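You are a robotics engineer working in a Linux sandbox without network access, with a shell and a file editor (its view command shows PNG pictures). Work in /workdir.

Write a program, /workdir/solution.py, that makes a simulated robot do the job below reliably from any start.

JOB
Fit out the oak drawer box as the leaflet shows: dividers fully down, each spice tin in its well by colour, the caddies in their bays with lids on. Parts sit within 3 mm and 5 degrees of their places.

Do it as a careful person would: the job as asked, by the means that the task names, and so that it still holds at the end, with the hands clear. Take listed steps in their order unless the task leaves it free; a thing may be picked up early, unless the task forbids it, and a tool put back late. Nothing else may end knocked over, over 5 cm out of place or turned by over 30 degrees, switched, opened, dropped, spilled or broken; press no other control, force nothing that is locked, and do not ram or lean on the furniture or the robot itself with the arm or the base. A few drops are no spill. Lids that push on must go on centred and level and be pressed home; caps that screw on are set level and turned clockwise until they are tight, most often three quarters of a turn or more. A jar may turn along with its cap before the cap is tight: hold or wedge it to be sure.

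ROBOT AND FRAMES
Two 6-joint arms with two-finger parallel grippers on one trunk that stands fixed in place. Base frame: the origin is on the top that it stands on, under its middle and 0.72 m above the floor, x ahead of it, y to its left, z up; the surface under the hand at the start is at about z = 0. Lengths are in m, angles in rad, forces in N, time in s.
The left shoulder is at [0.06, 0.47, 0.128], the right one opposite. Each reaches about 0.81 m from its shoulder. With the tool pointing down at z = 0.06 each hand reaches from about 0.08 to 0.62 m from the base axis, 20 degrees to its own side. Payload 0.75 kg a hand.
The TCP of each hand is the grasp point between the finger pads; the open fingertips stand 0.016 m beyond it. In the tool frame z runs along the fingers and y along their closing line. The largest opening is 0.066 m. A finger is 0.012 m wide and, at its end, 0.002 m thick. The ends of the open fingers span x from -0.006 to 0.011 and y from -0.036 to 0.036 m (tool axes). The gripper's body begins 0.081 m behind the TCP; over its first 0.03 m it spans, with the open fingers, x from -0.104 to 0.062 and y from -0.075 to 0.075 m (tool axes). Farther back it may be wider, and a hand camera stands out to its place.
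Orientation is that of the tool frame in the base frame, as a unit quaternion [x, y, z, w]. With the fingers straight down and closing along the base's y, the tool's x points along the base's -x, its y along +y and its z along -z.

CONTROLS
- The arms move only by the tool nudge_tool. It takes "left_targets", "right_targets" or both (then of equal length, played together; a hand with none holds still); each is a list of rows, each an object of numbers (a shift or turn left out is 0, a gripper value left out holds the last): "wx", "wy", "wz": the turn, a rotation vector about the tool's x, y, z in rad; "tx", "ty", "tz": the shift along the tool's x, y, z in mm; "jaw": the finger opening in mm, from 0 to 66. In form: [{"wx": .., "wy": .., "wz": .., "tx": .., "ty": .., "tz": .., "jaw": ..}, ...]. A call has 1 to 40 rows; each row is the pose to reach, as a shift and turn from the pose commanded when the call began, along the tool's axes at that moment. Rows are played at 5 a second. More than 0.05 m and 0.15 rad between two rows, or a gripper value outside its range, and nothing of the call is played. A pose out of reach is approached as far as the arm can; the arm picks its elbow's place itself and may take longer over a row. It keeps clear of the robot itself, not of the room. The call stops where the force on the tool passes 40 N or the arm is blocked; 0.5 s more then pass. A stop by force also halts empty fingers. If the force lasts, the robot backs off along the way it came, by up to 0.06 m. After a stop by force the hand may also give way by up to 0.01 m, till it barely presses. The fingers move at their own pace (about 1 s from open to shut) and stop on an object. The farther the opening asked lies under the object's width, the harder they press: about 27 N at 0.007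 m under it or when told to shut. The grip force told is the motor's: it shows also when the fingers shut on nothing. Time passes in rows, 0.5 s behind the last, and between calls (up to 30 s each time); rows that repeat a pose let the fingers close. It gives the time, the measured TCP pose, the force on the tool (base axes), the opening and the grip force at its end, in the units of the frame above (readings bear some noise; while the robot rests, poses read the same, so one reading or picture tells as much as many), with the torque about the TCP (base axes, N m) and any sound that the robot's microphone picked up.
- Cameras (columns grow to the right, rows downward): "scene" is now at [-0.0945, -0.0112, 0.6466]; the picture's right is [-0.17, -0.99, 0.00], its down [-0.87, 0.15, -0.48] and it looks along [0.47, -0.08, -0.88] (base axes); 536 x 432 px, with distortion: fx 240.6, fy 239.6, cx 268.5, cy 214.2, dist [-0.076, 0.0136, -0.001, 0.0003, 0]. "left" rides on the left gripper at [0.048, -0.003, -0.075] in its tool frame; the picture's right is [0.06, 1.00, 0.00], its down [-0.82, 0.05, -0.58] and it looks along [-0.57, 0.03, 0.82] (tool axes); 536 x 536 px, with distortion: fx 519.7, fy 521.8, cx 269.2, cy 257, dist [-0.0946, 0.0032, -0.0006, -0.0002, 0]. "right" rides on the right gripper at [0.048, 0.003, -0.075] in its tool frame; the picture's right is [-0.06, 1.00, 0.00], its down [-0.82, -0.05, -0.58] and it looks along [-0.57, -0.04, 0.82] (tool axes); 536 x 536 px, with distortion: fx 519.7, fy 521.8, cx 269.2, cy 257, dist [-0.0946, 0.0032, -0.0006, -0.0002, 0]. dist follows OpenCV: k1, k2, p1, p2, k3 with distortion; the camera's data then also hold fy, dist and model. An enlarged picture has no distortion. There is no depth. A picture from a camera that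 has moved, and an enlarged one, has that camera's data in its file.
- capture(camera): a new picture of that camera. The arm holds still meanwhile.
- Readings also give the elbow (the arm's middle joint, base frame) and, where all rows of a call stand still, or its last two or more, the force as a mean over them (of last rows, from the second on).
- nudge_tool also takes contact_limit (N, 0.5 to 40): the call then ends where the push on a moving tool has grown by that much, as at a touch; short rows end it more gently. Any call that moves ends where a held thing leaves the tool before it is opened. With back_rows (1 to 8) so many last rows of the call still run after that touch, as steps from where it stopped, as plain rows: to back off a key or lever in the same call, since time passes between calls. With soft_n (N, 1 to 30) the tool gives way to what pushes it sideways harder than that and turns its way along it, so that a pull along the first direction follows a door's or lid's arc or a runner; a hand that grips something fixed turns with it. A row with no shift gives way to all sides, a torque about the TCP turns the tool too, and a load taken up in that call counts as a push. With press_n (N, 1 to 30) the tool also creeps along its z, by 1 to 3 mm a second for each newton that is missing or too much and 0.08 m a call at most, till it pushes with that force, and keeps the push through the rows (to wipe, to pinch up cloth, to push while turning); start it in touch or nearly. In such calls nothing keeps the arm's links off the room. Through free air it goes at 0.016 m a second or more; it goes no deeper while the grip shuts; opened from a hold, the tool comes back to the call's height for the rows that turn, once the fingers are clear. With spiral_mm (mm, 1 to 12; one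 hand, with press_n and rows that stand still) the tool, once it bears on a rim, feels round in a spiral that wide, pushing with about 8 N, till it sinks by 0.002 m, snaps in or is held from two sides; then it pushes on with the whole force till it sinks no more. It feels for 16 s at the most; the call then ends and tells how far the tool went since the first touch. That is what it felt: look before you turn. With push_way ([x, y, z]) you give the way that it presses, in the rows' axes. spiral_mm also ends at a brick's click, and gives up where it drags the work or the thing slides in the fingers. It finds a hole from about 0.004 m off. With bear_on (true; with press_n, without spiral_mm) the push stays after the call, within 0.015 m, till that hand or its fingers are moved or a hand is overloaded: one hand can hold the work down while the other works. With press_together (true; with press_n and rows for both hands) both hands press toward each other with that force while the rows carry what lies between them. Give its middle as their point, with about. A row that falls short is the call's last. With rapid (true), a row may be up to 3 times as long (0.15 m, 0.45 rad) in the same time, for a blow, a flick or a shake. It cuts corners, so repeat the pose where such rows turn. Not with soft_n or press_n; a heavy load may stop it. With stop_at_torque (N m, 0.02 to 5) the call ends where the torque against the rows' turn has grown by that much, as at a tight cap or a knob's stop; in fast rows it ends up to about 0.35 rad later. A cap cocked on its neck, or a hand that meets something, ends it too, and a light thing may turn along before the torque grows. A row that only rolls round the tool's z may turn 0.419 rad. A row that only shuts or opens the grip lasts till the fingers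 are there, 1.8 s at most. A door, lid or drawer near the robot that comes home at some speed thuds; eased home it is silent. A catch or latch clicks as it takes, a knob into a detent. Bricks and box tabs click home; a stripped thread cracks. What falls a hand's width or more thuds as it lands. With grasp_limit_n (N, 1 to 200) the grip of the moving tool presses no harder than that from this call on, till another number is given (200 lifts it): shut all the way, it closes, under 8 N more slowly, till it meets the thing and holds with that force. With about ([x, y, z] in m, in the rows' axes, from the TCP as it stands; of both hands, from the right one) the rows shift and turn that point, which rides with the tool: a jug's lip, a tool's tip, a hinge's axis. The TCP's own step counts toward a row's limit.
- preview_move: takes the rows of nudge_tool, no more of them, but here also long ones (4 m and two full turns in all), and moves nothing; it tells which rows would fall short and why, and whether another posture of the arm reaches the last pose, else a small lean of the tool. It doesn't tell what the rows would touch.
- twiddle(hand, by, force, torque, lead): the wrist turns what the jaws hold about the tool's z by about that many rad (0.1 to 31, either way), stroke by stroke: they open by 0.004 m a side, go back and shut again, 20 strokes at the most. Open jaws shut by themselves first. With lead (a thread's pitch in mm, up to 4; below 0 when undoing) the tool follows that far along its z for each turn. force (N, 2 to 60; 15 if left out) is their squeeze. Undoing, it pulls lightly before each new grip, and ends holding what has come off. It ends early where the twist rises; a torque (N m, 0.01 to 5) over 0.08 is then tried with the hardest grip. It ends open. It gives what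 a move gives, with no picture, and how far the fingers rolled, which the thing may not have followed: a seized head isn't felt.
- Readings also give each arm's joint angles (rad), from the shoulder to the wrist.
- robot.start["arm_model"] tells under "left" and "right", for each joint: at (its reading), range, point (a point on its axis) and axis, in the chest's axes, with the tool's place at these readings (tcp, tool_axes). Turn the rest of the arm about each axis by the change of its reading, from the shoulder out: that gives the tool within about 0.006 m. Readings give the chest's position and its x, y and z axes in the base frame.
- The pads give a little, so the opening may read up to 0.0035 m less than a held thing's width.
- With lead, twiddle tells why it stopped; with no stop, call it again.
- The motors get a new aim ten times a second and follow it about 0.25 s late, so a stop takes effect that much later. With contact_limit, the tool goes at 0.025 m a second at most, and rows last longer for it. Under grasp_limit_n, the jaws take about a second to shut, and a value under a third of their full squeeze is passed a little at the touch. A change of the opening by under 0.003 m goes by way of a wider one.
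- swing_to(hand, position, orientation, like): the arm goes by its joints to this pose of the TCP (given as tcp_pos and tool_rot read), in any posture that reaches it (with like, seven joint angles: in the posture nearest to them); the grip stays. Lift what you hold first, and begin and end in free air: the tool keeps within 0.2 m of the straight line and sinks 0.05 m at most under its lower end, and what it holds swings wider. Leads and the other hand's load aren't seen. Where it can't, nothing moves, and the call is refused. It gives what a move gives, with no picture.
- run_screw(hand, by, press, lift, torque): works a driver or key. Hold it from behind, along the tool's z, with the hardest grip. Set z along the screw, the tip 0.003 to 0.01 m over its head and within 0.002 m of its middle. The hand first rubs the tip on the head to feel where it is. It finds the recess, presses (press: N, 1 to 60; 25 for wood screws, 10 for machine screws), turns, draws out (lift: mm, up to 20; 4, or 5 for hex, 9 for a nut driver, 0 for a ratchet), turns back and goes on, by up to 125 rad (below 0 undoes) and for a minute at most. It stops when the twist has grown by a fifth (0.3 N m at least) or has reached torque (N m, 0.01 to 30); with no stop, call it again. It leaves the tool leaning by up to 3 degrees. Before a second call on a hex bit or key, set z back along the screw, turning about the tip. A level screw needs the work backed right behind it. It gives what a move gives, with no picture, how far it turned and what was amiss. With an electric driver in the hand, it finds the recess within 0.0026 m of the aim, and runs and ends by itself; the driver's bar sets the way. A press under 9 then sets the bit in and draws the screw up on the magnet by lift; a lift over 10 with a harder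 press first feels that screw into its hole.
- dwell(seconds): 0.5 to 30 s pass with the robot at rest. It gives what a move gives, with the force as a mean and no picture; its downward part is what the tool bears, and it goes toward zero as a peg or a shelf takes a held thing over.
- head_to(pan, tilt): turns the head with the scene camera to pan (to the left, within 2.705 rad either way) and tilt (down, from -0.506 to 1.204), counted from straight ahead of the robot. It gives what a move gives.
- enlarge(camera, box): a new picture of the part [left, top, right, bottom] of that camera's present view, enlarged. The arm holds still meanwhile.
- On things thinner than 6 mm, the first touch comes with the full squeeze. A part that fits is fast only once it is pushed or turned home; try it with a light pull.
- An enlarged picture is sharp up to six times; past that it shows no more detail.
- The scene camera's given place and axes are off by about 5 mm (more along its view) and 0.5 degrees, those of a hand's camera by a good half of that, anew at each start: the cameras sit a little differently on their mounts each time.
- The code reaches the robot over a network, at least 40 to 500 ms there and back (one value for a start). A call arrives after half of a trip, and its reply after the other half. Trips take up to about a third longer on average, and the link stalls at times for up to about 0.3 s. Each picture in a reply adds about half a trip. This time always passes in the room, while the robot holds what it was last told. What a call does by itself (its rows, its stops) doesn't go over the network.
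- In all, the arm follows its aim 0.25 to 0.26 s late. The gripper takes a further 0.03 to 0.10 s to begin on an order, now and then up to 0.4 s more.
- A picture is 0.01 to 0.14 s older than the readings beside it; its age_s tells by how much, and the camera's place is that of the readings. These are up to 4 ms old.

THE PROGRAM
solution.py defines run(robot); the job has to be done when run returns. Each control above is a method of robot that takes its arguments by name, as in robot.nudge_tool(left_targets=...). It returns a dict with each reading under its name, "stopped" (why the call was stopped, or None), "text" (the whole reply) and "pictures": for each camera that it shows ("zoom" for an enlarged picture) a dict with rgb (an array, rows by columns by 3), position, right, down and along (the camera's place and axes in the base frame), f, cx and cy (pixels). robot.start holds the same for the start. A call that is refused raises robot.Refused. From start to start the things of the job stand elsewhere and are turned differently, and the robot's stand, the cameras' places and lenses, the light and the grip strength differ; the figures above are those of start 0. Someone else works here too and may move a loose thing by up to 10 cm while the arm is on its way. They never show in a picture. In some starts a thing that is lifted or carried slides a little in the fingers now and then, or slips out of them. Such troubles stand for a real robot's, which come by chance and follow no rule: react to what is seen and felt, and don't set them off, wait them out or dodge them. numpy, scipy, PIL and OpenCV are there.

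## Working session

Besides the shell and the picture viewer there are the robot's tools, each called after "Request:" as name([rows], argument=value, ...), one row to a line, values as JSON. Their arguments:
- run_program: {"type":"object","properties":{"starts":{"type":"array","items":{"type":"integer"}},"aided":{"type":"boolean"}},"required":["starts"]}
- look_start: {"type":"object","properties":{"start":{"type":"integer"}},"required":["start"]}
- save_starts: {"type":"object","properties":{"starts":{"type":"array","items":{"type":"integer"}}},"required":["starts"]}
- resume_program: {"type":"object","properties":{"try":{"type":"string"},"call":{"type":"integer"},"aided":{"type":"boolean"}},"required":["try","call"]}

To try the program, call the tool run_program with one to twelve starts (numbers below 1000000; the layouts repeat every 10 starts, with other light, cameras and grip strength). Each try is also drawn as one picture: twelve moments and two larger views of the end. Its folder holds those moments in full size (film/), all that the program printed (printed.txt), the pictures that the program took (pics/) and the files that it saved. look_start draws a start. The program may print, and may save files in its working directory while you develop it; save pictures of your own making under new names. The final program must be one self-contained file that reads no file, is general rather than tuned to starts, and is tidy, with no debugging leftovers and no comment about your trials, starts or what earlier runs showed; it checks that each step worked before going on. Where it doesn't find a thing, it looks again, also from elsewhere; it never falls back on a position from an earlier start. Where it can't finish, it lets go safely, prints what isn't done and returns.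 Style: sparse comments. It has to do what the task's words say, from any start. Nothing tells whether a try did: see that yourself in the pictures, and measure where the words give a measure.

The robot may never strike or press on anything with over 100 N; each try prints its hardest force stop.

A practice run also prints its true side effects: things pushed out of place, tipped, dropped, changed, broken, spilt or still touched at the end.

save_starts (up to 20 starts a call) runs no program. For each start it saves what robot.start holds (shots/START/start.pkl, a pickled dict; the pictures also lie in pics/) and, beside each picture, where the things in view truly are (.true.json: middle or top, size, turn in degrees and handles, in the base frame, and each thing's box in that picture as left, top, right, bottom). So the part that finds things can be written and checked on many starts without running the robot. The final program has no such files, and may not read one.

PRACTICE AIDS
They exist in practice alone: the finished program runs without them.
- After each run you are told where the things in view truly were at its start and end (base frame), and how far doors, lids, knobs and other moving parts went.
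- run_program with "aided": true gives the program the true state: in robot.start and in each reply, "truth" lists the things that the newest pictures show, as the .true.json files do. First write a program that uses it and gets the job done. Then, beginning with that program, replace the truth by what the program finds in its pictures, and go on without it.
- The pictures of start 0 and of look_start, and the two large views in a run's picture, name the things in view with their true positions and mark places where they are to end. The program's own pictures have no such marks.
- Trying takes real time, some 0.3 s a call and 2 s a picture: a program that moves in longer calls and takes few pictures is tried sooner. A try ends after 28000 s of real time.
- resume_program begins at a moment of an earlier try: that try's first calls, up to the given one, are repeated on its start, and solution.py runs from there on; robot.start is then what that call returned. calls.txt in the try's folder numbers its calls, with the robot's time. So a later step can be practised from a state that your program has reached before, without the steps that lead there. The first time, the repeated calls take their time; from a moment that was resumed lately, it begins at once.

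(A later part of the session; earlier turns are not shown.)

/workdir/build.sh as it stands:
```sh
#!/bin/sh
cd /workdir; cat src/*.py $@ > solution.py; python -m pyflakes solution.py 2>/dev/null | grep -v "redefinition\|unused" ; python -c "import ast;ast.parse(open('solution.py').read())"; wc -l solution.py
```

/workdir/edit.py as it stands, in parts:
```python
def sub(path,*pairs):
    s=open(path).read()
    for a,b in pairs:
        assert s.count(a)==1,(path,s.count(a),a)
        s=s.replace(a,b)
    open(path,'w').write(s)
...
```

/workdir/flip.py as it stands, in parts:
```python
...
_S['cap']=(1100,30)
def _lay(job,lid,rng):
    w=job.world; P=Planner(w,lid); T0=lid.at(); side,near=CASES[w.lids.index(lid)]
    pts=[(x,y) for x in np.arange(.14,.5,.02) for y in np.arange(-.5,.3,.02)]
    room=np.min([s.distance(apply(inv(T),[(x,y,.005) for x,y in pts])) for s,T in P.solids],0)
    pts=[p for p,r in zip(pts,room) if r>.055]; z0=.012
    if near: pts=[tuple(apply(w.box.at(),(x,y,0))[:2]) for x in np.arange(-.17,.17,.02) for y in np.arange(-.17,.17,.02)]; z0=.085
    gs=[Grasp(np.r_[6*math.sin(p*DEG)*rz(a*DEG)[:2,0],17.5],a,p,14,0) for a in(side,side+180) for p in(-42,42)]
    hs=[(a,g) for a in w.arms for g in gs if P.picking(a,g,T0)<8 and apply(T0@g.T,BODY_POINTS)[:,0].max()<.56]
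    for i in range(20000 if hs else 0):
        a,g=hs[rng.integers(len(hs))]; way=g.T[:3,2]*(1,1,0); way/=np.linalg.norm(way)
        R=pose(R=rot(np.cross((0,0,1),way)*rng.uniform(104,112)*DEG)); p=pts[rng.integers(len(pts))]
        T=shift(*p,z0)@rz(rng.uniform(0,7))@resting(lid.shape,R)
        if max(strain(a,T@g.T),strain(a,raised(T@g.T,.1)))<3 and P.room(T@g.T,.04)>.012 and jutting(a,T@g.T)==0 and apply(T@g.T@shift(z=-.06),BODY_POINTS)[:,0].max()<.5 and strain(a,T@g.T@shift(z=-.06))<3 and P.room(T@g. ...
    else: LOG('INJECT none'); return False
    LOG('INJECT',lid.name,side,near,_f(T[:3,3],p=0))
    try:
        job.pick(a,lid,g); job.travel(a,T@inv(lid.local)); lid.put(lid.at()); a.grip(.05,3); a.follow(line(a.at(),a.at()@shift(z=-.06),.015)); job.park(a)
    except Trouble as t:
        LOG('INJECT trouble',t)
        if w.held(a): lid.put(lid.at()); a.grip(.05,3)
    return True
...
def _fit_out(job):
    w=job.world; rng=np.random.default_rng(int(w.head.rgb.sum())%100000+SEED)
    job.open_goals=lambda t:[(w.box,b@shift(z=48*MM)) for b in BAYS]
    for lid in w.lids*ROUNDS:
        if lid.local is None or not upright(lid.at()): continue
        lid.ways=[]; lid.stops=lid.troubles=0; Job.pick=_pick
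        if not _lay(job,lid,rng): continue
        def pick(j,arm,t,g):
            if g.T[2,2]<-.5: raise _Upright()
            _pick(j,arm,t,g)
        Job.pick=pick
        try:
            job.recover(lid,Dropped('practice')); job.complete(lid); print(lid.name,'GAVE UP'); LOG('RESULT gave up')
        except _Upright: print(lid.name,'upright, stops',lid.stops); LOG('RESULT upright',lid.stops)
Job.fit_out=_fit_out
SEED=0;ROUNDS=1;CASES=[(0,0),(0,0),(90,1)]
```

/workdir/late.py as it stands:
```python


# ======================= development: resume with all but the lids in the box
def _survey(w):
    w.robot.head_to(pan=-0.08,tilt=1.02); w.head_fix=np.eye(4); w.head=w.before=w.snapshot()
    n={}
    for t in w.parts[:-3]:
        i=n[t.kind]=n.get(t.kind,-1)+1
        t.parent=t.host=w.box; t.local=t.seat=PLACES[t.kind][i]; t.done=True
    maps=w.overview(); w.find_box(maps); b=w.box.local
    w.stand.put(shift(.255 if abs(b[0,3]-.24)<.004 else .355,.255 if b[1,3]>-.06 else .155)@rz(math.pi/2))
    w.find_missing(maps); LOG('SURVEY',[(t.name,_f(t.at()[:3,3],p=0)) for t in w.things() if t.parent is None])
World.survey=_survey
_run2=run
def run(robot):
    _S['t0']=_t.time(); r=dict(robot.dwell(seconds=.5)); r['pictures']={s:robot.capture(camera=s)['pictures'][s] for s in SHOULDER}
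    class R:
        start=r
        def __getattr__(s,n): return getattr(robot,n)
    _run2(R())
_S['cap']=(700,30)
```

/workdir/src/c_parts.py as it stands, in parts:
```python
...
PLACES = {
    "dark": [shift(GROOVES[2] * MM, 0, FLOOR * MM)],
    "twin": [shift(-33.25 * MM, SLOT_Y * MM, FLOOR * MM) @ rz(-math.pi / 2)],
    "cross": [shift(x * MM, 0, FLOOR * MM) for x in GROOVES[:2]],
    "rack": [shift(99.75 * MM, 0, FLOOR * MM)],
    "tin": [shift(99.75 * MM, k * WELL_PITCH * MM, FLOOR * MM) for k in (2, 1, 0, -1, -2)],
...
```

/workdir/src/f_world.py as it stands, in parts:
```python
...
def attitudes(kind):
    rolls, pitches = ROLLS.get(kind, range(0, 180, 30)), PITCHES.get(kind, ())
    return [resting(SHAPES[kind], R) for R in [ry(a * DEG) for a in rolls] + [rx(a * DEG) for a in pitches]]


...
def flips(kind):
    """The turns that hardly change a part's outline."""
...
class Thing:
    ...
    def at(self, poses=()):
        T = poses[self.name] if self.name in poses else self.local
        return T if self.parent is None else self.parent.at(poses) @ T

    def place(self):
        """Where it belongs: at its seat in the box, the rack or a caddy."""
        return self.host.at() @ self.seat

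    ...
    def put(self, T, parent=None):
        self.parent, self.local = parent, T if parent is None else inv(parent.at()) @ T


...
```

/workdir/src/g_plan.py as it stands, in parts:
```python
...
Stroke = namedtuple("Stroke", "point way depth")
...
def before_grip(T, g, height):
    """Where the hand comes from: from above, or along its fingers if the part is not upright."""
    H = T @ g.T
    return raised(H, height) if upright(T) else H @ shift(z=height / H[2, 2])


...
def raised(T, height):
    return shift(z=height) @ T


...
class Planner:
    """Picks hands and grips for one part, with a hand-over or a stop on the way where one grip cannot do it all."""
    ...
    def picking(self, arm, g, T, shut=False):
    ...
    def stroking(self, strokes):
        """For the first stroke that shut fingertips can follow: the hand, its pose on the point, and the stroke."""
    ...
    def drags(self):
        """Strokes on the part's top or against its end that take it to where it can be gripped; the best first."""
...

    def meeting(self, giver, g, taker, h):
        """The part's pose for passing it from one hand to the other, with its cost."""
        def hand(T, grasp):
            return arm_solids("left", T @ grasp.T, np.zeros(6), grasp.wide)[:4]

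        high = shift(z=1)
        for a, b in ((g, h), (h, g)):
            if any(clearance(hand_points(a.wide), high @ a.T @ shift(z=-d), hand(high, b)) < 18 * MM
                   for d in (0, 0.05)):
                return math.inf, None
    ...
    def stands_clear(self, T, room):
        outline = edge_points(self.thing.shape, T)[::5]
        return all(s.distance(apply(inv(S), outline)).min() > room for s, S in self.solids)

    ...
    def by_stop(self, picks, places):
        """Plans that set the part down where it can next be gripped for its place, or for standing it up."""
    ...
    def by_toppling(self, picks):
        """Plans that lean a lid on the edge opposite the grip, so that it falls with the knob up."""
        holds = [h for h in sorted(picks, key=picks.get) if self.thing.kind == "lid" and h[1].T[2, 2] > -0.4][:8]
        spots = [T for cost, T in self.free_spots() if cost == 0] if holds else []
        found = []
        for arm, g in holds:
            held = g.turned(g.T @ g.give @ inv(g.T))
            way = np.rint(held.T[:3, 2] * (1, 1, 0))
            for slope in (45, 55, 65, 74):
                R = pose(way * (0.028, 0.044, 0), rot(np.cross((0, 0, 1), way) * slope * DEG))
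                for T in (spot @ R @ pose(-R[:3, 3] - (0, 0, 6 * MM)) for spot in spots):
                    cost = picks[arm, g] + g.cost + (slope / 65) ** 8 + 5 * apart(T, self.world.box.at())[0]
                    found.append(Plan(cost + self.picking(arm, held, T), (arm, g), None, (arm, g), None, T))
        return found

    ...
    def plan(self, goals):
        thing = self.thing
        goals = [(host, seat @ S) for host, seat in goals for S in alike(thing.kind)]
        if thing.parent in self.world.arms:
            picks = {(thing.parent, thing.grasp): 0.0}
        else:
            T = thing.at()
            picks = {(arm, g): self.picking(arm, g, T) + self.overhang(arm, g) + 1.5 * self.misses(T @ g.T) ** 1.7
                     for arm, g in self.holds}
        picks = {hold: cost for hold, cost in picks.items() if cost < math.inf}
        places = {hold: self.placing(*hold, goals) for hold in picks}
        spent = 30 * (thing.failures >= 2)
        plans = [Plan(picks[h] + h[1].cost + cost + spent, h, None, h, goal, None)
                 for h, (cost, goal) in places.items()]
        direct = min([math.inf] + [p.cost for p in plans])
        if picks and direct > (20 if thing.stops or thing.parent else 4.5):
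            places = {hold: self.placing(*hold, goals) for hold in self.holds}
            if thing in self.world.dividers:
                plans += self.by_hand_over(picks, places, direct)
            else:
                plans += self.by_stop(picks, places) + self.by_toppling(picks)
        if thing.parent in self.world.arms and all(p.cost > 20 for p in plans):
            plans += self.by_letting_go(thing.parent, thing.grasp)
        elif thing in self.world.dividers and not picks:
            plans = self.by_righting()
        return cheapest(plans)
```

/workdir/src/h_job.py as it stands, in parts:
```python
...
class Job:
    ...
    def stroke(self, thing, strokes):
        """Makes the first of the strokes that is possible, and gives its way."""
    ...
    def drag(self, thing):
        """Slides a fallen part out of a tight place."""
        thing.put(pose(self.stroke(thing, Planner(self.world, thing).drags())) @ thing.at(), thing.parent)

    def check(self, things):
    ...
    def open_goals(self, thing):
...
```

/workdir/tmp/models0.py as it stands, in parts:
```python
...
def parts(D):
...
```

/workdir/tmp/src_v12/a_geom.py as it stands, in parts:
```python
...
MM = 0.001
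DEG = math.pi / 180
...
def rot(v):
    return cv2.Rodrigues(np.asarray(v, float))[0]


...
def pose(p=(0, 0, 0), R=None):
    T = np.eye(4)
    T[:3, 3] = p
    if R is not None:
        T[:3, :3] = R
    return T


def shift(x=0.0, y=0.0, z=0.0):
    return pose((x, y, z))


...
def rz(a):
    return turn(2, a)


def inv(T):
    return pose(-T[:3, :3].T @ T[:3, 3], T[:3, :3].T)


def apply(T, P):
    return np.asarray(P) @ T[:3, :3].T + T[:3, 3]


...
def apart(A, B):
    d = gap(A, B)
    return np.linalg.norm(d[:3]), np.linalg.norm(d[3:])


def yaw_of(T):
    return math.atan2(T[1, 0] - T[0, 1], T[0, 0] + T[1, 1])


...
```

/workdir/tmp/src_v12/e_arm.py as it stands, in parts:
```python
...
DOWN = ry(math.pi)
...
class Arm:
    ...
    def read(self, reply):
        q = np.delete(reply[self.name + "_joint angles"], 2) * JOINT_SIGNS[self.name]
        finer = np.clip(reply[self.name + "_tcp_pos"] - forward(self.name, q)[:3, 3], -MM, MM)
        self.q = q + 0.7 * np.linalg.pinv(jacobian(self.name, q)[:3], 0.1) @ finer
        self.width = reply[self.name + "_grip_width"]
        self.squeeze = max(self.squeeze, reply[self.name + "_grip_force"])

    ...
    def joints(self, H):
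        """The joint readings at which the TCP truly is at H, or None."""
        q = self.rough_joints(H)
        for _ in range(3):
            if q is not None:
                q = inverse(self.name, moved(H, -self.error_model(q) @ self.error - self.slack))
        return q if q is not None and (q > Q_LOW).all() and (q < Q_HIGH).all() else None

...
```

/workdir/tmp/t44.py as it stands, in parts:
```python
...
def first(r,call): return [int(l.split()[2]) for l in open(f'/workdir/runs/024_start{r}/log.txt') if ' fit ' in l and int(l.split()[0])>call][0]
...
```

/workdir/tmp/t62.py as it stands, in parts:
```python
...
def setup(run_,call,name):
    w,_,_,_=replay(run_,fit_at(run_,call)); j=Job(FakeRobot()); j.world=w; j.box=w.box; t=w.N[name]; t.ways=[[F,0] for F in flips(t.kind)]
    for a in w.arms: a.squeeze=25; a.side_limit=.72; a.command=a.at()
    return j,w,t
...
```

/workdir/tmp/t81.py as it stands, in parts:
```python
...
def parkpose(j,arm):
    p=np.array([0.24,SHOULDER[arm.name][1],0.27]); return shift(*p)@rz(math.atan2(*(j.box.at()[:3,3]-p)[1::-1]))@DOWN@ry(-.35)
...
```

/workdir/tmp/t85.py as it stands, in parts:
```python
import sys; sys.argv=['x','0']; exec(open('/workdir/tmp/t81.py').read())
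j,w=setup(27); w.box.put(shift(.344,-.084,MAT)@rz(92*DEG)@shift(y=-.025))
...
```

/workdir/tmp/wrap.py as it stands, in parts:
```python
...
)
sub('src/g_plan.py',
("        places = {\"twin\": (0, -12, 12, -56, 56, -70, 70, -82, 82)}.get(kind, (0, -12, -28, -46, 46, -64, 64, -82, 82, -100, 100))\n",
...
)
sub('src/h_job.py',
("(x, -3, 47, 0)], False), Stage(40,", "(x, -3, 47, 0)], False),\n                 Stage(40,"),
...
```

```bash
cd /workdir; grep SURVEY runs/046_start643/log.txt | cut -c1-300; sed -n '/INJECT/,$p' runs/046_start643/log.txt | cut -c1-170; ls runs/046_start643/*.pkl | head -30 | tail -12 | tr '\n' ' '; sed -n 90,137p src/a_geom.py; cat tmp/t81.py | head -60
```

```text
  11 SURVEY [('box', '(321 -27 2)'), ('stand', '(355 255 0)'), ('lid 1', '(493 -580 0)'), ('lid 2', '(474 -473 -0)'), ('lid 3', '(280 -502 -0)')]
  39 INJECT none
  39 INJECT none
  39 INJECT lid 3 90 1 (346 148 130)
  42     r MOVE 18 err (0.4 0.9 0.9)(0.0 -0.1 0.1) q (3 -2 -2 0 2 0) F (2 0 1) w65.5
  43    fit 12 lid 3(0.0 -0.1 0.0)(0.0 0.0 -0.1)[109:99 q63] right(0.1 0.4 -0.7)(0.2 -0.1 0.0) lid 2(0.0 0.0 0.0)(0.0 0.0 0.0)[0:0 q0] lid 1(0.0 0.0 0.0)(0.0 0.0 0.0)[0:0
  44     r move 4 err (1.1 -0.8 -1.0)(-0.2 -0.0 -0.1) q (-2 5 -3 -3 -1 2) F (1 -0 -0) w35.9
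  45     r move 4 err (1.1 -0.9 -1.1)(-0.3 0.3 -0.1) q (-2 9 -6 -3 3 2) F (2 0 -2) w35.9
  46     r grip 2.0 -> 12.9  28N
  49     r MOVE 46 err (0.6 0.6 -0.2)(0.0 0.1 0.1) q (-1 2 -4 2 -2 -2) F (1 1 -1) w12.9
  50 SOUND heard: thud
  50     r grip 50.0 -> 49.9  0N
  51     r move 5 err (0.6 1.3 -0.9)(0.1 0.1 -0.2) q (-1 8 -11 2 3 -2) F (0 5 0) w49.9
  53     r move 40 err (0.0 1.2 1.0)(0.2 0.1 0.0) q (4 1 -3 3 3 6) F (2 -0 1) w49.9
  54     r grip 66.0 -> 65.9  0N
  54 TROUBLE lid 3 Dropped('practice') ['(239 470 270)', '(240 -469 271)']
  58    fit 13 box(0.1 -0.0)(0.0)[583:97 q70] 0.4s
  59    fit 14 lid 3(4.8 -0.3 0.1)(0.0 0.0 0.4)[77:44 q24] 0.0s
  60    fit 15 lid 3(4.8 3.3 0.1)(0.0 0.0 3.5)[104:62 q42] 0.0s
  61    fit 16 lid 3(0.9 -0.5 -0.0)(0.0 0.0 2.5)[91:62 q41] 0.0s
  62    fit 17 lid 3(-1.2 -1.4 0.0)(0.0 0.0 -0.1)[89:57 q40] 0.1s
  63    fit 18 lid 3(1.7 -0.8 0.0)(0.0 0.0 -0.7)[97:43 q27] 0.0s
  64    fit 19 lid 3(2.3 1.0 0.1)(0.0 0.0 -1.0)[78:35 q21] 0.1s
  65    fit 20 lid 3(-0.2 -0.5 -0.0)(0.0 0.0 -1.5)[84:48 q20] 0.0s
  66    fit 21 lid 3(-2.3 0.7 -0.1)(0.0 0.0 -0.3)[89:55 q33] 0.0s
  67    fit 22 lid 3(-0.4 0.7 -0.0)(0.0 0.0 0.7)[86:33 q26] 0.1s
  68    fit 23 lid 3(0.4 0.7 0.0)(0.0 0.0 1.6)[84:35 q11] 0.1s
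  72    fit 24 left(-1.5 -0.4 -0.2)(0.0 -0.1 0.1) right(-0.0 1.1 0.8)(-0.1 0.1 -0.0) lid 2(0.0 0.0 0.0)(0.0 0.0 0.0)[0:0 0:0 0:0 q0] lid 1(0.0 0.0 0.0)(0.0 0.0 0.0)[0:0 0
  72   SEARCH lid 3 2 (380 168 11) q0.28
  72    fit 25 lid 3(0.1 -0.0 -0.2)(0.1 0.2 -0.0)[60:78 78:40 0:0 q32] 0.1s
  72   SEARCH lid 3 2 (401 176 20) q0.38
  72    fit 26 lid 3(0.3 0.1 0.4)(-0.1 -1.2 -0.0)[101:79 108:61 3:33 q47] 0.1s
  72   SEARCH lid 3 2 (401 176 22) q0.54
  72    fit 27 lid 3(0.0 -0.0 -0.0)(-0.0 0.1 -0.0)[102:92 108:95 8:100 q69] 0.1s
  72   SEARCH lid 3 2 (369 165 17) q0.23
  72    fit 28 lid 3(0.1 -0.0 -0.1)(0.4 0.1 -0.0)[60:65 79:37 4:50 q24] 0.1s
  72   SEARCH lid 3 2 (403 176 6) q0.35
  72    fit 29 lid 3(-0.1 0.0 0.3)(0.1 -0.5 0.0)[77:81 73:51 0:0 q46] 0.1s
  72   SEARCH lid 3 2 (384 173 13) q0.20
  72    fit 30 lid 3(0.2 -0.0 0.0)(-0.1 -0.3 -0.1)[94:47 106:42 3:67 q21] 0.1s
  72   SEARCH lid 3 2 (401 176 22) q0.36
  72    fit 31 lid 3(0.2 0.7 0.0)(4.7 -1.7 0.6)[103:92 107:93 4:100 q65] 0.1s
  75   SEARCH lid 3 6 (401 176 22) q0.55
  75    fit 32 lid 3(0.0 0.0 -0.0)(-0.0 0.0 -0.0)[117:94 184:90 11:82 q66] 0.1s
  75    fit 33 right(2.9 1.2 -3.8)(0.3 0.1 0.2) 0.8s
  75    fit 34 lid 3(-0.2 0.1 0.1)(0.9 0.2 0.2)[117:93 184:95 12:92 q66] left(0.2 -0.2 0.4)(0.1 0.1 0.0) right(-0.0 0.2 -0.2)(0.0 -0.0 -0.0) lid 2(0.0 0.0 0.0)(0.0 0.0 0.
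  75    fit 35 right(2.9 1.2 -3.8)(0.3 0.1 0.2) 0.7s
  75    fit 36 lid 3(-0.1 -0.2 0.1)(0.9 0.2 0.2)[104:92 125:98 5:100 q66] left(0.3 -0.1 0.4)(0.1 0.1 -0.0) right(0.0 0.1 -0.2)(0.0 -0.0 0.0) lid 2(0.0 0.0 0.0)(0.0 0.0 0.
  75   WAYS lid 3 [461, 236] turned 1
  75 REFRESH (403.8 176.1 9.8)(10.3 -11.2 -71.5) missing [] 
  75 PLAN lid 3 L(0,0,13|-0)   cost 0.4 2.7s real 150 robot 1261
  75 RESULT upright 0
runs/046_start643/f019.pkl runs/046_start643/f020.pkl runs/046_start643/f021.pkl runs/046_start643/f022.pkl runs/046_start643/f023.pkl runs/046_start643/f024.pkl runs/046_start643/f025.pkl runs/046_start643/f026.pkl runs/046_start643/f027.pkl runs/046_start643/f028.pkl runs/046_start643/f029.pkl runs/046_start643/f030.pkl 
def to_quat(T):
    v = rotvec(T[:3, :3])
    a = np.linalg.norm(v)
    return [float(x) for x in np.r_[v / max(a, 1e-12) * math.sin(a / 2), math.cos(a / 2)]]


# ---------------------------------------------------------------- arm kinematics

UPPER, UPPER_LEAN, FORE, HAND = 0.30585, 0.19595, 0.3, 0.1998
Q_LOW = np.array([-3.05, -1.81, 0.30, -3.05, 0.0, -3.05])
Q_HIGH = np.array([3.05, 1.22, 3.10, 3.05, 2.19, 3.05])
SHOULDER = {"left": np.array([0.06, 0.47, 0.128]), "right": np.array([0.06, -0.47, 0.128])}


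def links(side, q):
    """Frames at the shoulder, elbow, wrist (before and after its bend) and TCP."""
    a = pose(SHOULDER[side]) @ rz(q[0]) @ ry(q[1] + UPPER_LEAN)
    b = a @ shift(z=UPPER) @ ry(q[2] - UPPER_LEAN)
    c = b @ shift(z=FORE) @ rz(q[3])
    d = c @ ry(q[4])
    return a, b, c, d, d @ shift(z=HAND) @ rz(q[5])


def forward(side, q):
    return links(side, q)[-1]


def jacobian(side, q):
    a, b, c, d, e = links(side, q)
    axes = np.array([(0, 0, 1), a[:3, 1], b[:3, 1], c[:3, 2], c[:3, 1], d[:3, 2]])
    at = np.array([T[:3, 3] for T in (a, a, b, c, c, c)])
    return np.r_[np.cross(axes, e[:3, 3] - at).T, axes.T]


def inverse(side, T):
    """Joint angles (elbow up) for a TCP pose, or None if it is out of reach."""
    w = T[:3, 3] - HAND * T[:3, 2] - SHOULDER[side]
    r = math.hypot(w[0], w[1])
    c = (r * r + w[2] ** 2 - UPPER ** 2 - FORE ** 2) / (2 * UPPER * FORE)
    if abs(c) >= 1:
        return None
    bend = math.acos(c)
    lean = math.atan2(r, w[2]) - math.atan2(FORE * math.sin(bend), UPPER + FORE * c)
    waist = math.atan2(w[1], w[0])
    R = (rz(waist) @ ry(lean + bend))[:3, :3].T @ T[:3, :3]
    return np.array([waist, lean - UPPER_LEAN, bend + UPPER_LEAN, math.atan2(R[1, 2], R[0, 2]),
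                     math.acos(min(1.0, max(-1.0, R[2, 2]))), math.atan2(R[2, 1], -R[2, 0])])
# planner-only dry run over random layouts
exec(open('/workdir/tmp/t70.py').read())
def parkpose(j,arm):
    p=np.array([0.24,SHOULDER[arm.name][1],0.27]); return shift(*p)@rz(math.atan2(*(j.box.at()[:3,3]-p)[1::-1]))@DOWN@ry(-.35)
def layout(seed):
    rng=np.random.default_rng(seed); j,w=setup(20+seed%10); B0=w.box.at()
    for a in w.arms: a.squeeze=rng.uniform(22,32)
    loose=[t for t in w.parts if t not in w.dividers and t.local is not None]
    for _ in range(600):
        yaw=rng.choice([-90,0,90,180])+rng.uniform(-13,13)
        T=shift(rng.uniform(.26,.36),apply(B0,(0,.025,0))[1]+rng.uniform(-.03,.03),MAT)@rz(yaw*DEG)@shift(y=-.025)
        P=np.concatenate([edge_points(t.shape,t.at())[::3] for t in w.things() if t is not w.box]); P[:,2]=.004
        if min(S.distance(apply(inv(T),P)).min() for S in (w.box.shape,HANDLE))>.008: w.box.put(T); break
    for t in loose:
        if t is w.rack: continue
        T0=t.at(); pl=Planner(w,t)
        for _ in range(20):
            T=shift(*rng.normal(size=2)*.04)@T0@rz(rng.uniform(0,6.3))
            if pl.stands_clear(T,.018) and .02<T[0,3]<.56 and abs(T[1,3])<.63 and min(math.dist(T[:2,3],p[:2]) for p in SHOULDER.values())>.135: t.put(T); break
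    for a in w.arms: a.q=a.joints(parkpose(j,a)); a.command=a.at(); a.width=.066
    return j,w
def play(j,w,until=None):
    out=[]
    for t in w.parts:
        if t.local is None: continue
        if t.name==until: return t
        m=''
        try:
          for _ in range(4):
            P=Planner(w,t).plan(j.open_goals(t)); arm,g=P.first
            if t.parent is not arm:
                m+=dry(j,arm,before_grip(t.at(),g,.075)); arm.q=arm.joints(t.at()@g.T); t.origin=t.at(); t.parent,t.local,t.grasp=arm,inv(g.T),g; arm.width=g.width
            if P.meeting is not None:
                m+=dry(j,arm,P.meeting@g.T); arm.q=arm.joints(parkpose(j,arm)); arm,g=P.last; m+=dry(j,arm,homeward(arm,P.meeting@g.T@shift(z=-.05),.12)); arm.q=arm.joints(P.meeting@g.T); t.parent,t.local,t.grasp=arm,inv(g.T),g; arm.width=g.width
            if P.stop is not None: m+=dry(j,arm,raised(P.stop,.025)@g.T)+('' if t.kind=='caddy' else 'S'); arm.q=arm.joints(P.stop@g.T); t.put(P.stop); t.stops+=1
            if P.goal is not None:
                t.host,t.seat=P.goal; m+=dry(j,arm,raised(t.place()@g.T,.07)); t.put(t.place(),w.box); t.done=True
            if P.cost>14: m+=f'/{P.cost:.0f}'
            if t.parent is not arm: arm.q=arm.joints(parkpose(j,arm)); arm.width=.066
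            if t.done: break
        except Trouble as e: m+=f' FAIL {e} {np.rint(t.at()[:2,3]*1e3)}'
        if not t.done: m+=' NOTDONE'
        if m: out.append(t.name+':'+m)
        if not t.done and j.open_goals(t): t.host,t.seat=j.open_goals(t)[0]; t.put(t.place(),w.box); t.done=True
        for a in w.arms: a.q=a.joints(parkpose(j,a))
    return out
if len(sys.argv)>2:
  for seed in range(int(sys.argv[1]),int(sys.argv[2])):
    t0=time.time(); j,w=layout(seed); print(seed,np.rint(apply(w.box.at(),(0,.025,0))[:2]*1e3),round(yaw_of(w.box.at())/DEG),'; '.join(play(j,w)),'%.0fs'%(time.time()-t0),flush=True)
```

```bash
cd /workdir && export OMP_NUM_THREADS=1 && ./build.sh && cat tmp/t70.py | head -40; cat > tmp/t91.py <<'E'
import sys; A=sys.argv[1:]; sys.argv=sys.argv[:1]
exec(open('/workdir/tmp/t81.py').read())
def late(seed):
    j,w=setup(20+seed%10); n={}
    for t in w.parts[:-3]:
        i=n[t.kind]=n.get(t.kind,-1)+1
        t.parent=t.host=w.box; t.local=t.seat=PLACES[t.kind][i]; t.done=True
    for a in w.arms: a.q=a.joints(parkpose(j,a)); a.command=a.at(); a.width=.066; a.squeeze=27
    return j,w
for seed in range(int(A[0]),int(A[1])):
    j,w=late(seed); rng=np.random.default_rng(seed); t=w.lids[0]; t.origin=t.at(); k=1+rng.integers(4); pl=Planner(w,t)
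    while 1:
        T=shift(rng.uniform(.12,.52),rng.uniform(-.6,.2))@rz(rng.uniform(0,6.3))@attitudes('lid')[k]
        if pl.stands_clear(T,.001): break
    t.put(T); t.ways=[[F,0] for F in flips('lid')]; t0=time.time(); m=''
    for _ in range(4):
        pl=Planner(w,t)
        try:
            P=pl.plan(j.open_goals(t)); arm,g=P.first
            m+=dry(j,arm,before_grip(t.at(),g,.075)); arm.q=arm.joints(t.at()@g.T); t.parent,t.local,t.grasp=arm,inv(g.T@g.give),g; m+=dry(j,arm,raised(P.stop,.025)@g.T@g.give)
            m+=f' {arm.name} w{g.width*1e3:.0f} cost {P.cost:.1f} at {np.rint(P.stop[:3,3]*1e3)} slope {math.acos(P.stop[2,2])/DEG:.0f}'; break
        except Stuck:
            n=sum(pl.picking(*h,t.at())<math.inf for h in pl.holds)
            try: _,_,s=pl.stroking(pl.drags()); t.put(pose(s.way)@t.at()); m+=f' [{n}]drag{np.rint(s.way[:2]*1e3)}{s.depth}'
            except Stuck: m+=' STUCK'; break
    print(seed,'LLSS'[k-1],np.rint(T[:2,3]*1e3),round(yaw_of(T@inv(attitudes('lid')[k]))/DEG),m,'%.0fs'%(time.time()-t0),flush=True)
E
timeout 280 python tmp/t91.py 0 20
```

```text
2624 solution.py
__name__='x'; exec(open('/workdir/tmp/t51.py').read())
def pole_room(arm,H,held):
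    q=arm.joints(H)
    if q is None: return (np.nan,)*3
    a=POLE.distance(apply(H,hand_points(.05))).min()
    b=POLE.distance(apply(H@held.local,held.shape.edges(np.ones(3))[0])).min() if held else 1
    c=POLE.distance(apply(links(arm.name,q)[1],FOREARM_POINTS)).min()
    return a,b,c
def trace(j,arm,B,every=2):
    out=[]; old=arm.follow; arm.follow=lambda path,*a,**k: out.extend(path)
    j.travel(arm,B); del arm.follow
    return out
def case(run_,call,name,ways):
    w,_,_,_=replay(run_,fit_at(run_,call)); j=Job(FakeRobot()); j.world=w; j.box=w.box; t=w.N[name]
    if ways: t.ways=[[F,0] for F in flips(t.kind)]
    for a in w.arms: a.squeeze=27; a.side_limit=.72; a.command=a.at()
    P=Planner(w,t).plan(j.open_goals(t)); arm,g=P.first; print(gs(P.first),P.cost,None if P.stop is None else P.stop[:3,3])
    arm.q=arm.joints(t.at()@g.T); t.parent,t.local,t.grasp=arm,inv(g.T),g
    B=raised(P.stop,.025)@g.T if P.stop is not None else raised(P.goal[0].at()@P.goal[1]@g.T,.072)
    for i,H in enumerate(trace(j,arm,B)):
        r=np.array(pole_room(arm,H,t))*1e3
        if r.min()<60: print(i+1,np.rint(H[:3,3]*1e3),np.rint(r))
if len(sys.argv)>1 and sys.argv[1]=='a':
  case('031_start138',665,'caddy 3',0)
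  case('031_start131',393,'white tin',1)
0 S [ 228. -572.] 6  [0]drag[48.  5.]0.0 right w56 cost 1.9 at [ 92. -93.  33.] slope 55 16s
1 L [ 507. -487.] -18  [0]drag[ 7. 21.]0.0!0.10,0.34 right w10 cost 3.0 at [137. 122.  16.] slope 45 11s
2 S [ 347. -476.] 156  right w56 cost 4.1 at [  83. -147.   41.] slope 74 12s
3 S [ 158. -249.] 173  right w56 cost 82.5 at [ 123. -147.   41.] slope 74 4s
4 S [322. 185.] 29  [0]drag[-7. 12.]0.0 left w56 cost 4.1 at [  87. -183.   41.] slope 74 7s
5 S [ 139. -297.] 147  [0]drag[142. -90.]0.0 right w56 cost 2.4 at [  80. -160.   37.] slope 65 13s
6 L [ 512. -100.] -117  [0]drag[13. -6.]0.0 [0]drag[13. -6.]0.0 [0]drag[13. -6.]0.0 [0]drag[13. -6.]0.0 5s
7 S [ 246. -377.] 92  [0]drag[-3. 98.]0.0 right w10 cost 2.6 at [  96. -153.   27.] slope 45 9s
8 S [ 520. -344.] -75  [0]drag[  42. -163.]0.0 right w56 cost 2.2 at [ 92. -93.  33.] slope 55 13s
9 L [ 480. -576.] 158  [0]drag[-119.   48.]0.0 right w10 cost 2.0 at [  63. -118.   16.] slope 45 8s
10 S [ 321. -490.] -111  right w56 cost 4.1 at [107. -37.  41.] slope 74 7s
11 L [173. 139.] 25  left w10 cost 2.0 at [364. 100.  16.] slope 45 12s
12 S [ 494. -446.] 65  [0]drag[-116.   55.]0.0 right w56 cost 2.7 at [ 97. -90.  37.] slope 65 12s
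13 S [148. 161.] -138  right w56 cost 3.4 at [ 117. -150.   37.] slope 65 9s
14 L [ 423. -543.] -127  right w10 cost 3.8 at [ 104. -160.   16.] slope 45 12s
15 S [ 448. -329.] 16  [0]drag[  9. -32.]0.0 right w56 cost 4.1 at [  86. -160.   41.] slope 74 12s
16 S [ 288. -528.] 126  right w56 cost 2.4 at [ 285. -453.   33.] slope 55 10s
17 S [ 204. -296.] 155  [0]drag[152. -72.]0.0 right w56 cost 4.0 at [ 126. -160.   41.] slope 74 8s
18 S [ 409. -380.] 30  right w56 cost 4.0 at [ 146. -140.   41.] slope 74 5s
19 S [ 489. -376.] 22  right w56 cost 18.1 at [  83. -107.   41.] slope 74 10s
```

```bash
cd /workdir && export OMP_NUM_THREADS=1 && python - <<'E'
from edit import sub
sub('src/g_plan.py',
('''    def meeting(self, giver, g, taker, h):
''','''    def tippings(self):
        """Strokes that rock a lid on its knob toward another edge, where it can be gripped; the best first."""
        T, knob, found = self.thing.at(), shift(z=25 * MM), []
        if self.thing.kind == "lid" and T[2, 2] < -0.7:
            flat = pose((T @ knob)[:3, 3]) @ rz(yaw_of(T @ DOWN)) @ DOWN
            for x, y, angle in ((18, 0, 35), (-18, 0, 35), (0, 33, 22), (0, -33, 22)):
                B = flat @ pose(R=rot(np.array([y, -x, 0]) / abs(x + y) * angle * DEG)) @ inv(knob)
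                start, end = [apply(S, (x * MM, y * MM, 0)) for S in (T, B)]
                cost = min(self.picking(arm, g, B) + g.cost for arm, g in self.holds)
                found += [(cost, Stroke(start, end - start, MM))] * bool(cost < 8 and apart(T, B)[1] > 0.3)
        return [stroke for _, stroke in sorted(found, key=lambda x: x[0])]

    def meeting(self, giver, g, taker, h):
'''),
('''        holds = [h for h in sorted(picks, key=picks.get) if self.thing.kind == "lid" and h[1].T[2, 2] > -0.4][:8]
''','''        holds = [h for h in sorted(picks, key=picks.get) if picks[h] < 15 and h[1].T[2, 2] > -0.4][:8]
'''),
('''                plans += self.by_stop(picks, places) + self.by_toppling(picks)
''','''                plans += self.by_stop(picks, places) + (self.by_toppling(picks) if thing.kind == "lid" else [])
'''))
sub('src/h_job.py',
('''        """Slides a fallen part out of a tight place."""
        thing.put(pose(self.stroke(thing, Planner(self.world, thing).drags())) @ thing.at(), thing.parent)
''','''        """Tips or slides a fallen part that cannot be gripped as it lies."""
        planner = Planner(self.world, thing)
        thing.put(pose(self.stroke(thing, planner.tippings() + planner.drags())) @ thing.at(), thing.parent)
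'''))
sub('flip.py',
("def _lay(job,lid,rng):","def _lay(job,lid,rng,side,near):"),("; side,near=CASES[w.lids.index(lid)]",""),
("for i in range(20000 if hs else 0)","for i in range(6000 if hs else 0)"),
("    for lid in w.lids*ROUNDS:\n","    for lid in w.lids[::-1]*6:\n        if not CASES: break\n"),
("if not _lay(job,lid,rng): continue","if not _lay(job,lid,rng,*CASES[0]): continue\n        CASES.pop(0)"),
("for a in(side,side+180) for p","for a in(side,side+180,side+15,side+165,side-15,side+195) for p"),
("CASES=[(0,0),(0,0),(90,1)]","CASES=[(0,0),(0,0),(90,0),(0,1)]"))
sub('tmp/t91.py',("try: _,_,s=pl.stroking(pl.drags()); t.put(pose(s.way)@t.at());","try: _,_,s=pl.stroking(pl.tippings()+pl.drags()); t.put(tipped(t.at(),s) if s.depth==MM else pose(s.way)@t.at());"),
("for seed in range(int(A[0])","""def tipped(T,s):
    x,y,_=apply(inv(T),s.point); knob=shift(z=.025)
    return pose((T@knob)[:3,3])@rz(yaw_of(T@DOWN))@DOWN@pose(R=rot(np.array([y,-x,0])/abs(x+y)*(35 if abs(x)>.01 else 22)*DEG))@inv(knob)
for seed in range(int(A[0])"""),("s.way[:2]","s.way"))
E
./build.sh; timeout 100 python tmp/t91.py 0 10; ./build.sh hooks.py flip.py late.py; grep -n "def dry" -A16 tmp/t51.py
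```

```text
2637 solution.py
0 S [ 228. -572.] 6  [0]drag[ -2.  19. -25.]0.001 right w56 cost 2.9 at [ 140. -140.   37.] slope 65 15s
1 L [ 507. -487.] -18  [0]drag[-12.  11. -10.]0.001 right w56 cost 2.3 at [173. 172.  33.] slope 55 11s
2 S [ 347. -476.] 156  right w56 cost 4.1 at [  83. -147.   41.] slope 74 12s
3 S [ 158. -249.] 173  [2]drag[ 10. -11. -13.]0.001 right w10 cost 2.0 at [103. -78.  16.] slope 45 21s
4 S [322. 185.] 29  [0]drag[ 14.  -3. -13.]0.001 left w10 cost 2.1 at [358.  97.  16.] slope 45 19s
5 S [ 139. -297.] 147  [0]drag[ -4.  14. -13.]0.001 right w10 cost 1.9 at [ 103. -198.   16.] slope 45 18s
2812 solution.py
```

Request:
resume_program(try="043_start643", call=507, aided=true)

```text
start 643: the program ran to its end; ended at 1592 s after 181 calls; force stops 0; side effects: none; picture: runs/047_start643/film.png
truly, at the start (base frame, m): oak drawer box middle [0.342, -0.032, 0.039], turned -92.0 degrees; dark grooved divider middle [0.355, 0.195, 0.026], turned -90.0 degrees; twin slot divider middle [0.355, 0.235, 0.026], turned 0.0 degrees; cross divider middle [0.355, 0.315, 0.026], turned -90.0 degrees; cross divider middle [0.355, 0.275, 0.026], turned -90.0 degrees; dark spice rack middle [0.342, -0.234, 0.011], turned -90.0 degrees; red paprika tin middle [0.477, -0.386, 0.03], turned -110.0 degrees; yellow turmeric tin middle [0.228, -0.407, 0.03], turned 118.0 degrees; green oregano tin middle [0.407, -0.343, 0.03], turned 69.0 degrees; white salt tin middle [0.385, -0.441, 0.03], turned 127.0 degrees; black pepper tin middle [0.309, -0.345, 0.03], turned -121.0 degrees; oak caddy middle [0.349, 0.391, 0.027], turned 137.0 degrees; caddy lid middle [0.466, -0.478, 0.013], turned 168.0 degrees; oak caddy middle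 [0.235, 0.513, 0.027], turned 178.0 degrees; caddy lid middle [0.484, -0.584, 0.013], turned 87.0 degrees; caddy lid middle [0.273, -0.505, 0.013], turned 126.0 degrees
truly, at the end (base frame, m): oak drawer box middle [0.342, -0.032, 0.039], turned -92.0 degrees; dark grooved divider middle [0.314, -0.099, 0.03], turned -92.0 degrees; twin slot divider middle [0.341, 0.002, 0.03], turned -92.0 degrees; cross divider middle [0.317, -0.031, 0.03], turned -92.0 degrees; cross divider middle [0.32, 0.035, 0.03], turned -92.0 degrees; dark spice rack middle [0.314, -0.131, 0.021], turned -92.0 degrees; red paprika tin middle [0.223, -0.129, 0.04], turned -96.0 degrees; yellow turmeric tin middle [0.268, -0.13, 0.04], turned -125.0 degrees; green oregano tin middle [0.314, -0.131, 0.04], turned -172.0 degrees; white salt tin middle [0.36, -0.133, 0.04], turned -100.0 degrees; black pepper tin middle [0.406, -0.134, 0.04], turned -180.0 degrees; oak caddy middle [0.39, -0.001, 0.037], turned 88.0 degrees; caddy lid middle [0.245, -0.478, 0.013], turned -92.0 degrees; oak caddy middle [0.39, -0.069, 0.037], turned -92.0 degrees; caddy lid middle [0.33, -0.275, 0.013], turned 179.0 degrees; oak caddy middle [0.394, 0.067, 0.037], turned 88.0 degrees
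lid 3 upright, stops 0
lid 2 upright, stops 0
lid 1: it was put down askew
lid 1 upright, stops 1
lid 3 upright, stops 0
Not done: lid 1, lid 2, lid 3
real 559 robot 1521 pics 90 calls 178
```

```bash
cd /workdir; sed -n '/INJECT/,$p' runs/047_start643/log.txt | grep -v "  fit \|SEARCH lid . 2 " | cut -c1-150
```

```text
  39 INJECT lid 3 0 0 (410 -373 52)
  42     r MOVE 17 err (0.6 0.3 0.3)(-0.1 -0.1 0.1) q (2 2 -1 -2 1 2) F (-1 -0 -0) w65.5
  44     r move 4 err (1.2 -1.0 -1.2)(0.0 -0.0 -0.0) q (-8 6 -0 -6 -8 1) F (2 -0 -0) w35.9
  45     r move 4 err (1.0 -0.4 -0.2)(-0.1 -0.1 0.1) q (-2 3 -0 -7 -2 2) F (1 -1 -1) w35.9
  46     r grip 2.0 -> 13.3  28N
  49     r MOVE 43 err (-0.1 -0.1 1.7)(-0.1 -0.3 -0.1) q (1 -7 2 3 -1 -2) F (-1 1 1) w13.3
  50     r grip 50.0 -> 50.3  0N
  51     r move 4 err (1.0 0.1 -0.7)(0.1 -0.1 -0.0) q (2 9 -2 9 3 -10) F (2 -3 -0) w50.3
  52     r move 19 err (-0.9 -0.4 -1.9)(0.0 0.4 -0.1) q (-2 0 6 -2 0 -0) F (-2 1 -2) w50.3
  53     r grip 66.0 -> 65.9  0N
  53 TROUBLE lid 3 Dropped('practice') ['(239 470 270)', '(239 -471 269)']
  61   SEARCH lid 3 6 (439 -365 14) q0.44
  61   WAYS lid 3 [492, 327] turned 1
  61 REFRESH (439.1 -366.2 0.0)(-0.0 -0.0 34.8) missing [] 
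  61 PLAN lid 3 R(0,0,13|-0)   cost 0.5 2.1s real 147 robot 1255
  61 RESULT upright 0
  61 INJECT lid 2 0 0 (261 -452 52)
  64     r MOVE 22 err (-1.8 -1.2 0.2)(-0.1 0.1 0.0) q (-2 -6 6 1 1 -4) F (-2 -1 -2) w65.9
  66     r move 4 err (0.1 -0.5 -1.7)(-0.1 0.3 0.1) q (-2 5 -1 1 -2 -5) F (2 -0 -1) w35.9
  67     r move 4 err (1.0 0.6 1.0)(-0.1 -0.1 0.1) q (2 -0 -4 4 2 -6) F (-2 -1 -1) w35.9
  68     r grip 2.0 -> 13.3  28N
  71     r MOVE 71 err (0.7 0.0 -0.1)(-0.0 0.0 0.1) q (-1 1 -1 -2 -1 -1) F (-0 -0 -1) w13.3
  72     r grip 50.0 -> 50.3  0N
  73     r move 5 err (-0.4 -0.7 -0.4)(-0.2 -0.0 0.1) q (1 1 4 -2 -1 2) F (-0 -0 -0) w50.3
  75     r move 43 err (-0.5 -0.5 0.6)(0.0 0.1 0.1) q (-3 1 -3 -0 5 -3) F (2 0 0) w50.3
  76     r grip 66.0 -> 65.9  0N
  76 TROUBLE lid 2 Dropped('practice') ['(239 470 270)', '(240 -470 271)']
  83   SEARCH lid 2 6 (251 -474 14) q0.49
  83   WAYS lid 2 [405, 199] turned 0
  83 REFRESH (252.0 -474.6 0.0)(0.0 0.0 88.6) missing [] 
  83 PLAN lid 2 R(0,0,13|-0)   cost 0.5 2.0s real 224 robot 1320
  83 RESULT upright 0
  83 INJECT lid 1 90 0 (336 -269 62)
  87     r MOVE 55 err (0.8 -0.6 1.2)(-0.1 -0.2 0.2) q (-2 0 -4 1 3 -6) F (2 -1 -0) w65.9
  89     r move 5 err (-0.4 0.3 0.5)(0.2 0.0 -0.1) q (-1 -2 1 -2 2 6) F (-0 1 -1) w35.9
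  90     r move 4 err (-0.2 -0.4 -0.7)(-0.1 -0.0 0.2) q (-2 2 0 4 1 -10) F (2 1 0) w36.3
  91     r grip 2.0 -> 12.9  28N
  94     r MOVE 77 err (0.5 0.1 0.5)(0.1 -0.2 -0.0) q (0 -1 -1 1 -0 -2) F (0 -0 -1) w12.9
  95     r grip 50.0 -> 49.9  0N
  96     r move 5 err (-0.3 1.5 2.0)(0.3 -0.2 0.1) q (3 -4 1 5 3 -1) F (-0 -1 -1) w49.9
  97     r move 18 err (0.5 0.2 -1.6)(-0.0 0.1 0.0) q (3 1 5 -1 -5 1) F (-2 1 -2) w49.9
  98     r grip 66.0 -> 65.9  0N
  98 TROUBLE lid 1 Dropped('practice') ['(239 470 270)', '(241 -470 269)']
 106   SEARCH lid 1 6 (334 -328 22) q0.39
 106   WAYS lid 1 [448, 357] turned 179
 106 REFRESH (333.9 -327.6 25.4)(-39.5 175.6 0.1) missing [] 
 106 PLAN lid 1 R(-0,-19,12|54)  STOP(334 -242 41) cost 6.1 4.5s real 285 robot 1385
 109     r MOVE 14 err (-0.6 -0.2 -1.0)(0.0 0.2 -0.1) q (-1 1 3 0 -2 -0) F (-0 -0 -1) w65.9
 111   WAYS lid 1 [616, 462] turned 0
 112     r move 5 err (-0.2 -1.1 1.5)(-0.1 0.3 -0.0) q (-2 -2 -3 -3 7 7) F (-1 0 -1) w65.9
 113     r move 7 err (0.2 0.4 0.2)(0.0 -0.0 0.2) q (2 1 -3 -1 2 -0) F (1 -0 0) w65.9
 114     r grip 44.0 -> 55.0  28N
 117     r MOVE 62 err (-1.2 0.8 -0.7)(-0.2 0.0 0.2) q (5 -0 1 -2 -2 1) F (0 0 -1) w55.0
 120   MEAS 
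 121     r move 6 err (1.6 0.6 2.2)(0.3 -0.1 -0.3) q (-1 -2 -3 5 3 3) F (-1 0 2) w55.0
 123     r grip 61.0 -> 60.8  0N
 125     r move 44 err (1.5 -1.0 0.8)(-0.2 -0.1 0.0) q (0 4 -6 -2 -2 -1) F (1 -0 0) w60.8
 126     r grip 66.0 -> 65.9  0N
 126 TROUBLE lid 1 Lost('it was put down askew') ['(239 471 272)', '(241 -471 271)']
 134   SEARCH lid 1 6 (336 -270 13) q0.51
 134   WAYS lid 1 [440, 271] turned 0
 134 REFRESH (336.1 -270.7 0.0)(-0.0 0.0 -0.3) missing [] 
 134 PLAN lid 1 R(0,0,13|-0)   cost 0.5 2.6s real 355 robot 1458
 134 RESULT upright 1
 134 INJECT lid 3 0 1 (320 -93 125)
 138     r MOVE 47 err (-0.8 0.3 -2.3)(0.1 0.3 0.0) q (-0 4 3 5 -1 -5) F (1 -0 -2) w65.9
 140     r move 4 err (1.2 1.2 1.4)(0.1 -0.1 0.1) q (3 -0 -4 -0 1 3) F (-0 -0 -0) w35.9
 141     r move 4 err (-0.5 0.8 -0.3)(0.0 0.0 -0.0) q (3 -0 2 4 -2 -2) F (0 1 -1) w35.9
 142     r grip 2.0 -> 13.3  28N
 145     r MOVE 48 err (0.1 0.3 -1.7)(-0.1 0.3 -0.1) q (-1 4 -3 5 -2 -1) F (1 0 -2) w13.3
 146     r grip 50.0 -> 50.3  0N
 147     r move 5 err (0.3 -0.2 0.2)(0.0 0.1 0.1) q (-2 -3 2 -1 -4 -2) F (0 1 -1) w50.3
 148     r move 29 err (-0.7 0.6 -0.6)(0.1 0.1 0.1) q (2 -2 3 0 0 0) F (1 -0 0) w50.3
 149     r grip 66.0 -> 65.9  0N
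 149 TROUBLE lid 3 Dropped('practice') ['(239 471 272)', '(239 -469 269)']
 178   SEARCH lid 3 6 (309 -56 52) q0.50
 178   WAYS lid 3 [393, 228] turned 0
 178 REFRESH (316.1 -49.3 43.2)(48.0 -14.1 -57.5) missing [] 
 178 PLAN lid 3 R(-1,1,14|-10)   cost 1.2 2.7s real 559 robot 1521
 178 RESULT upright 0
```

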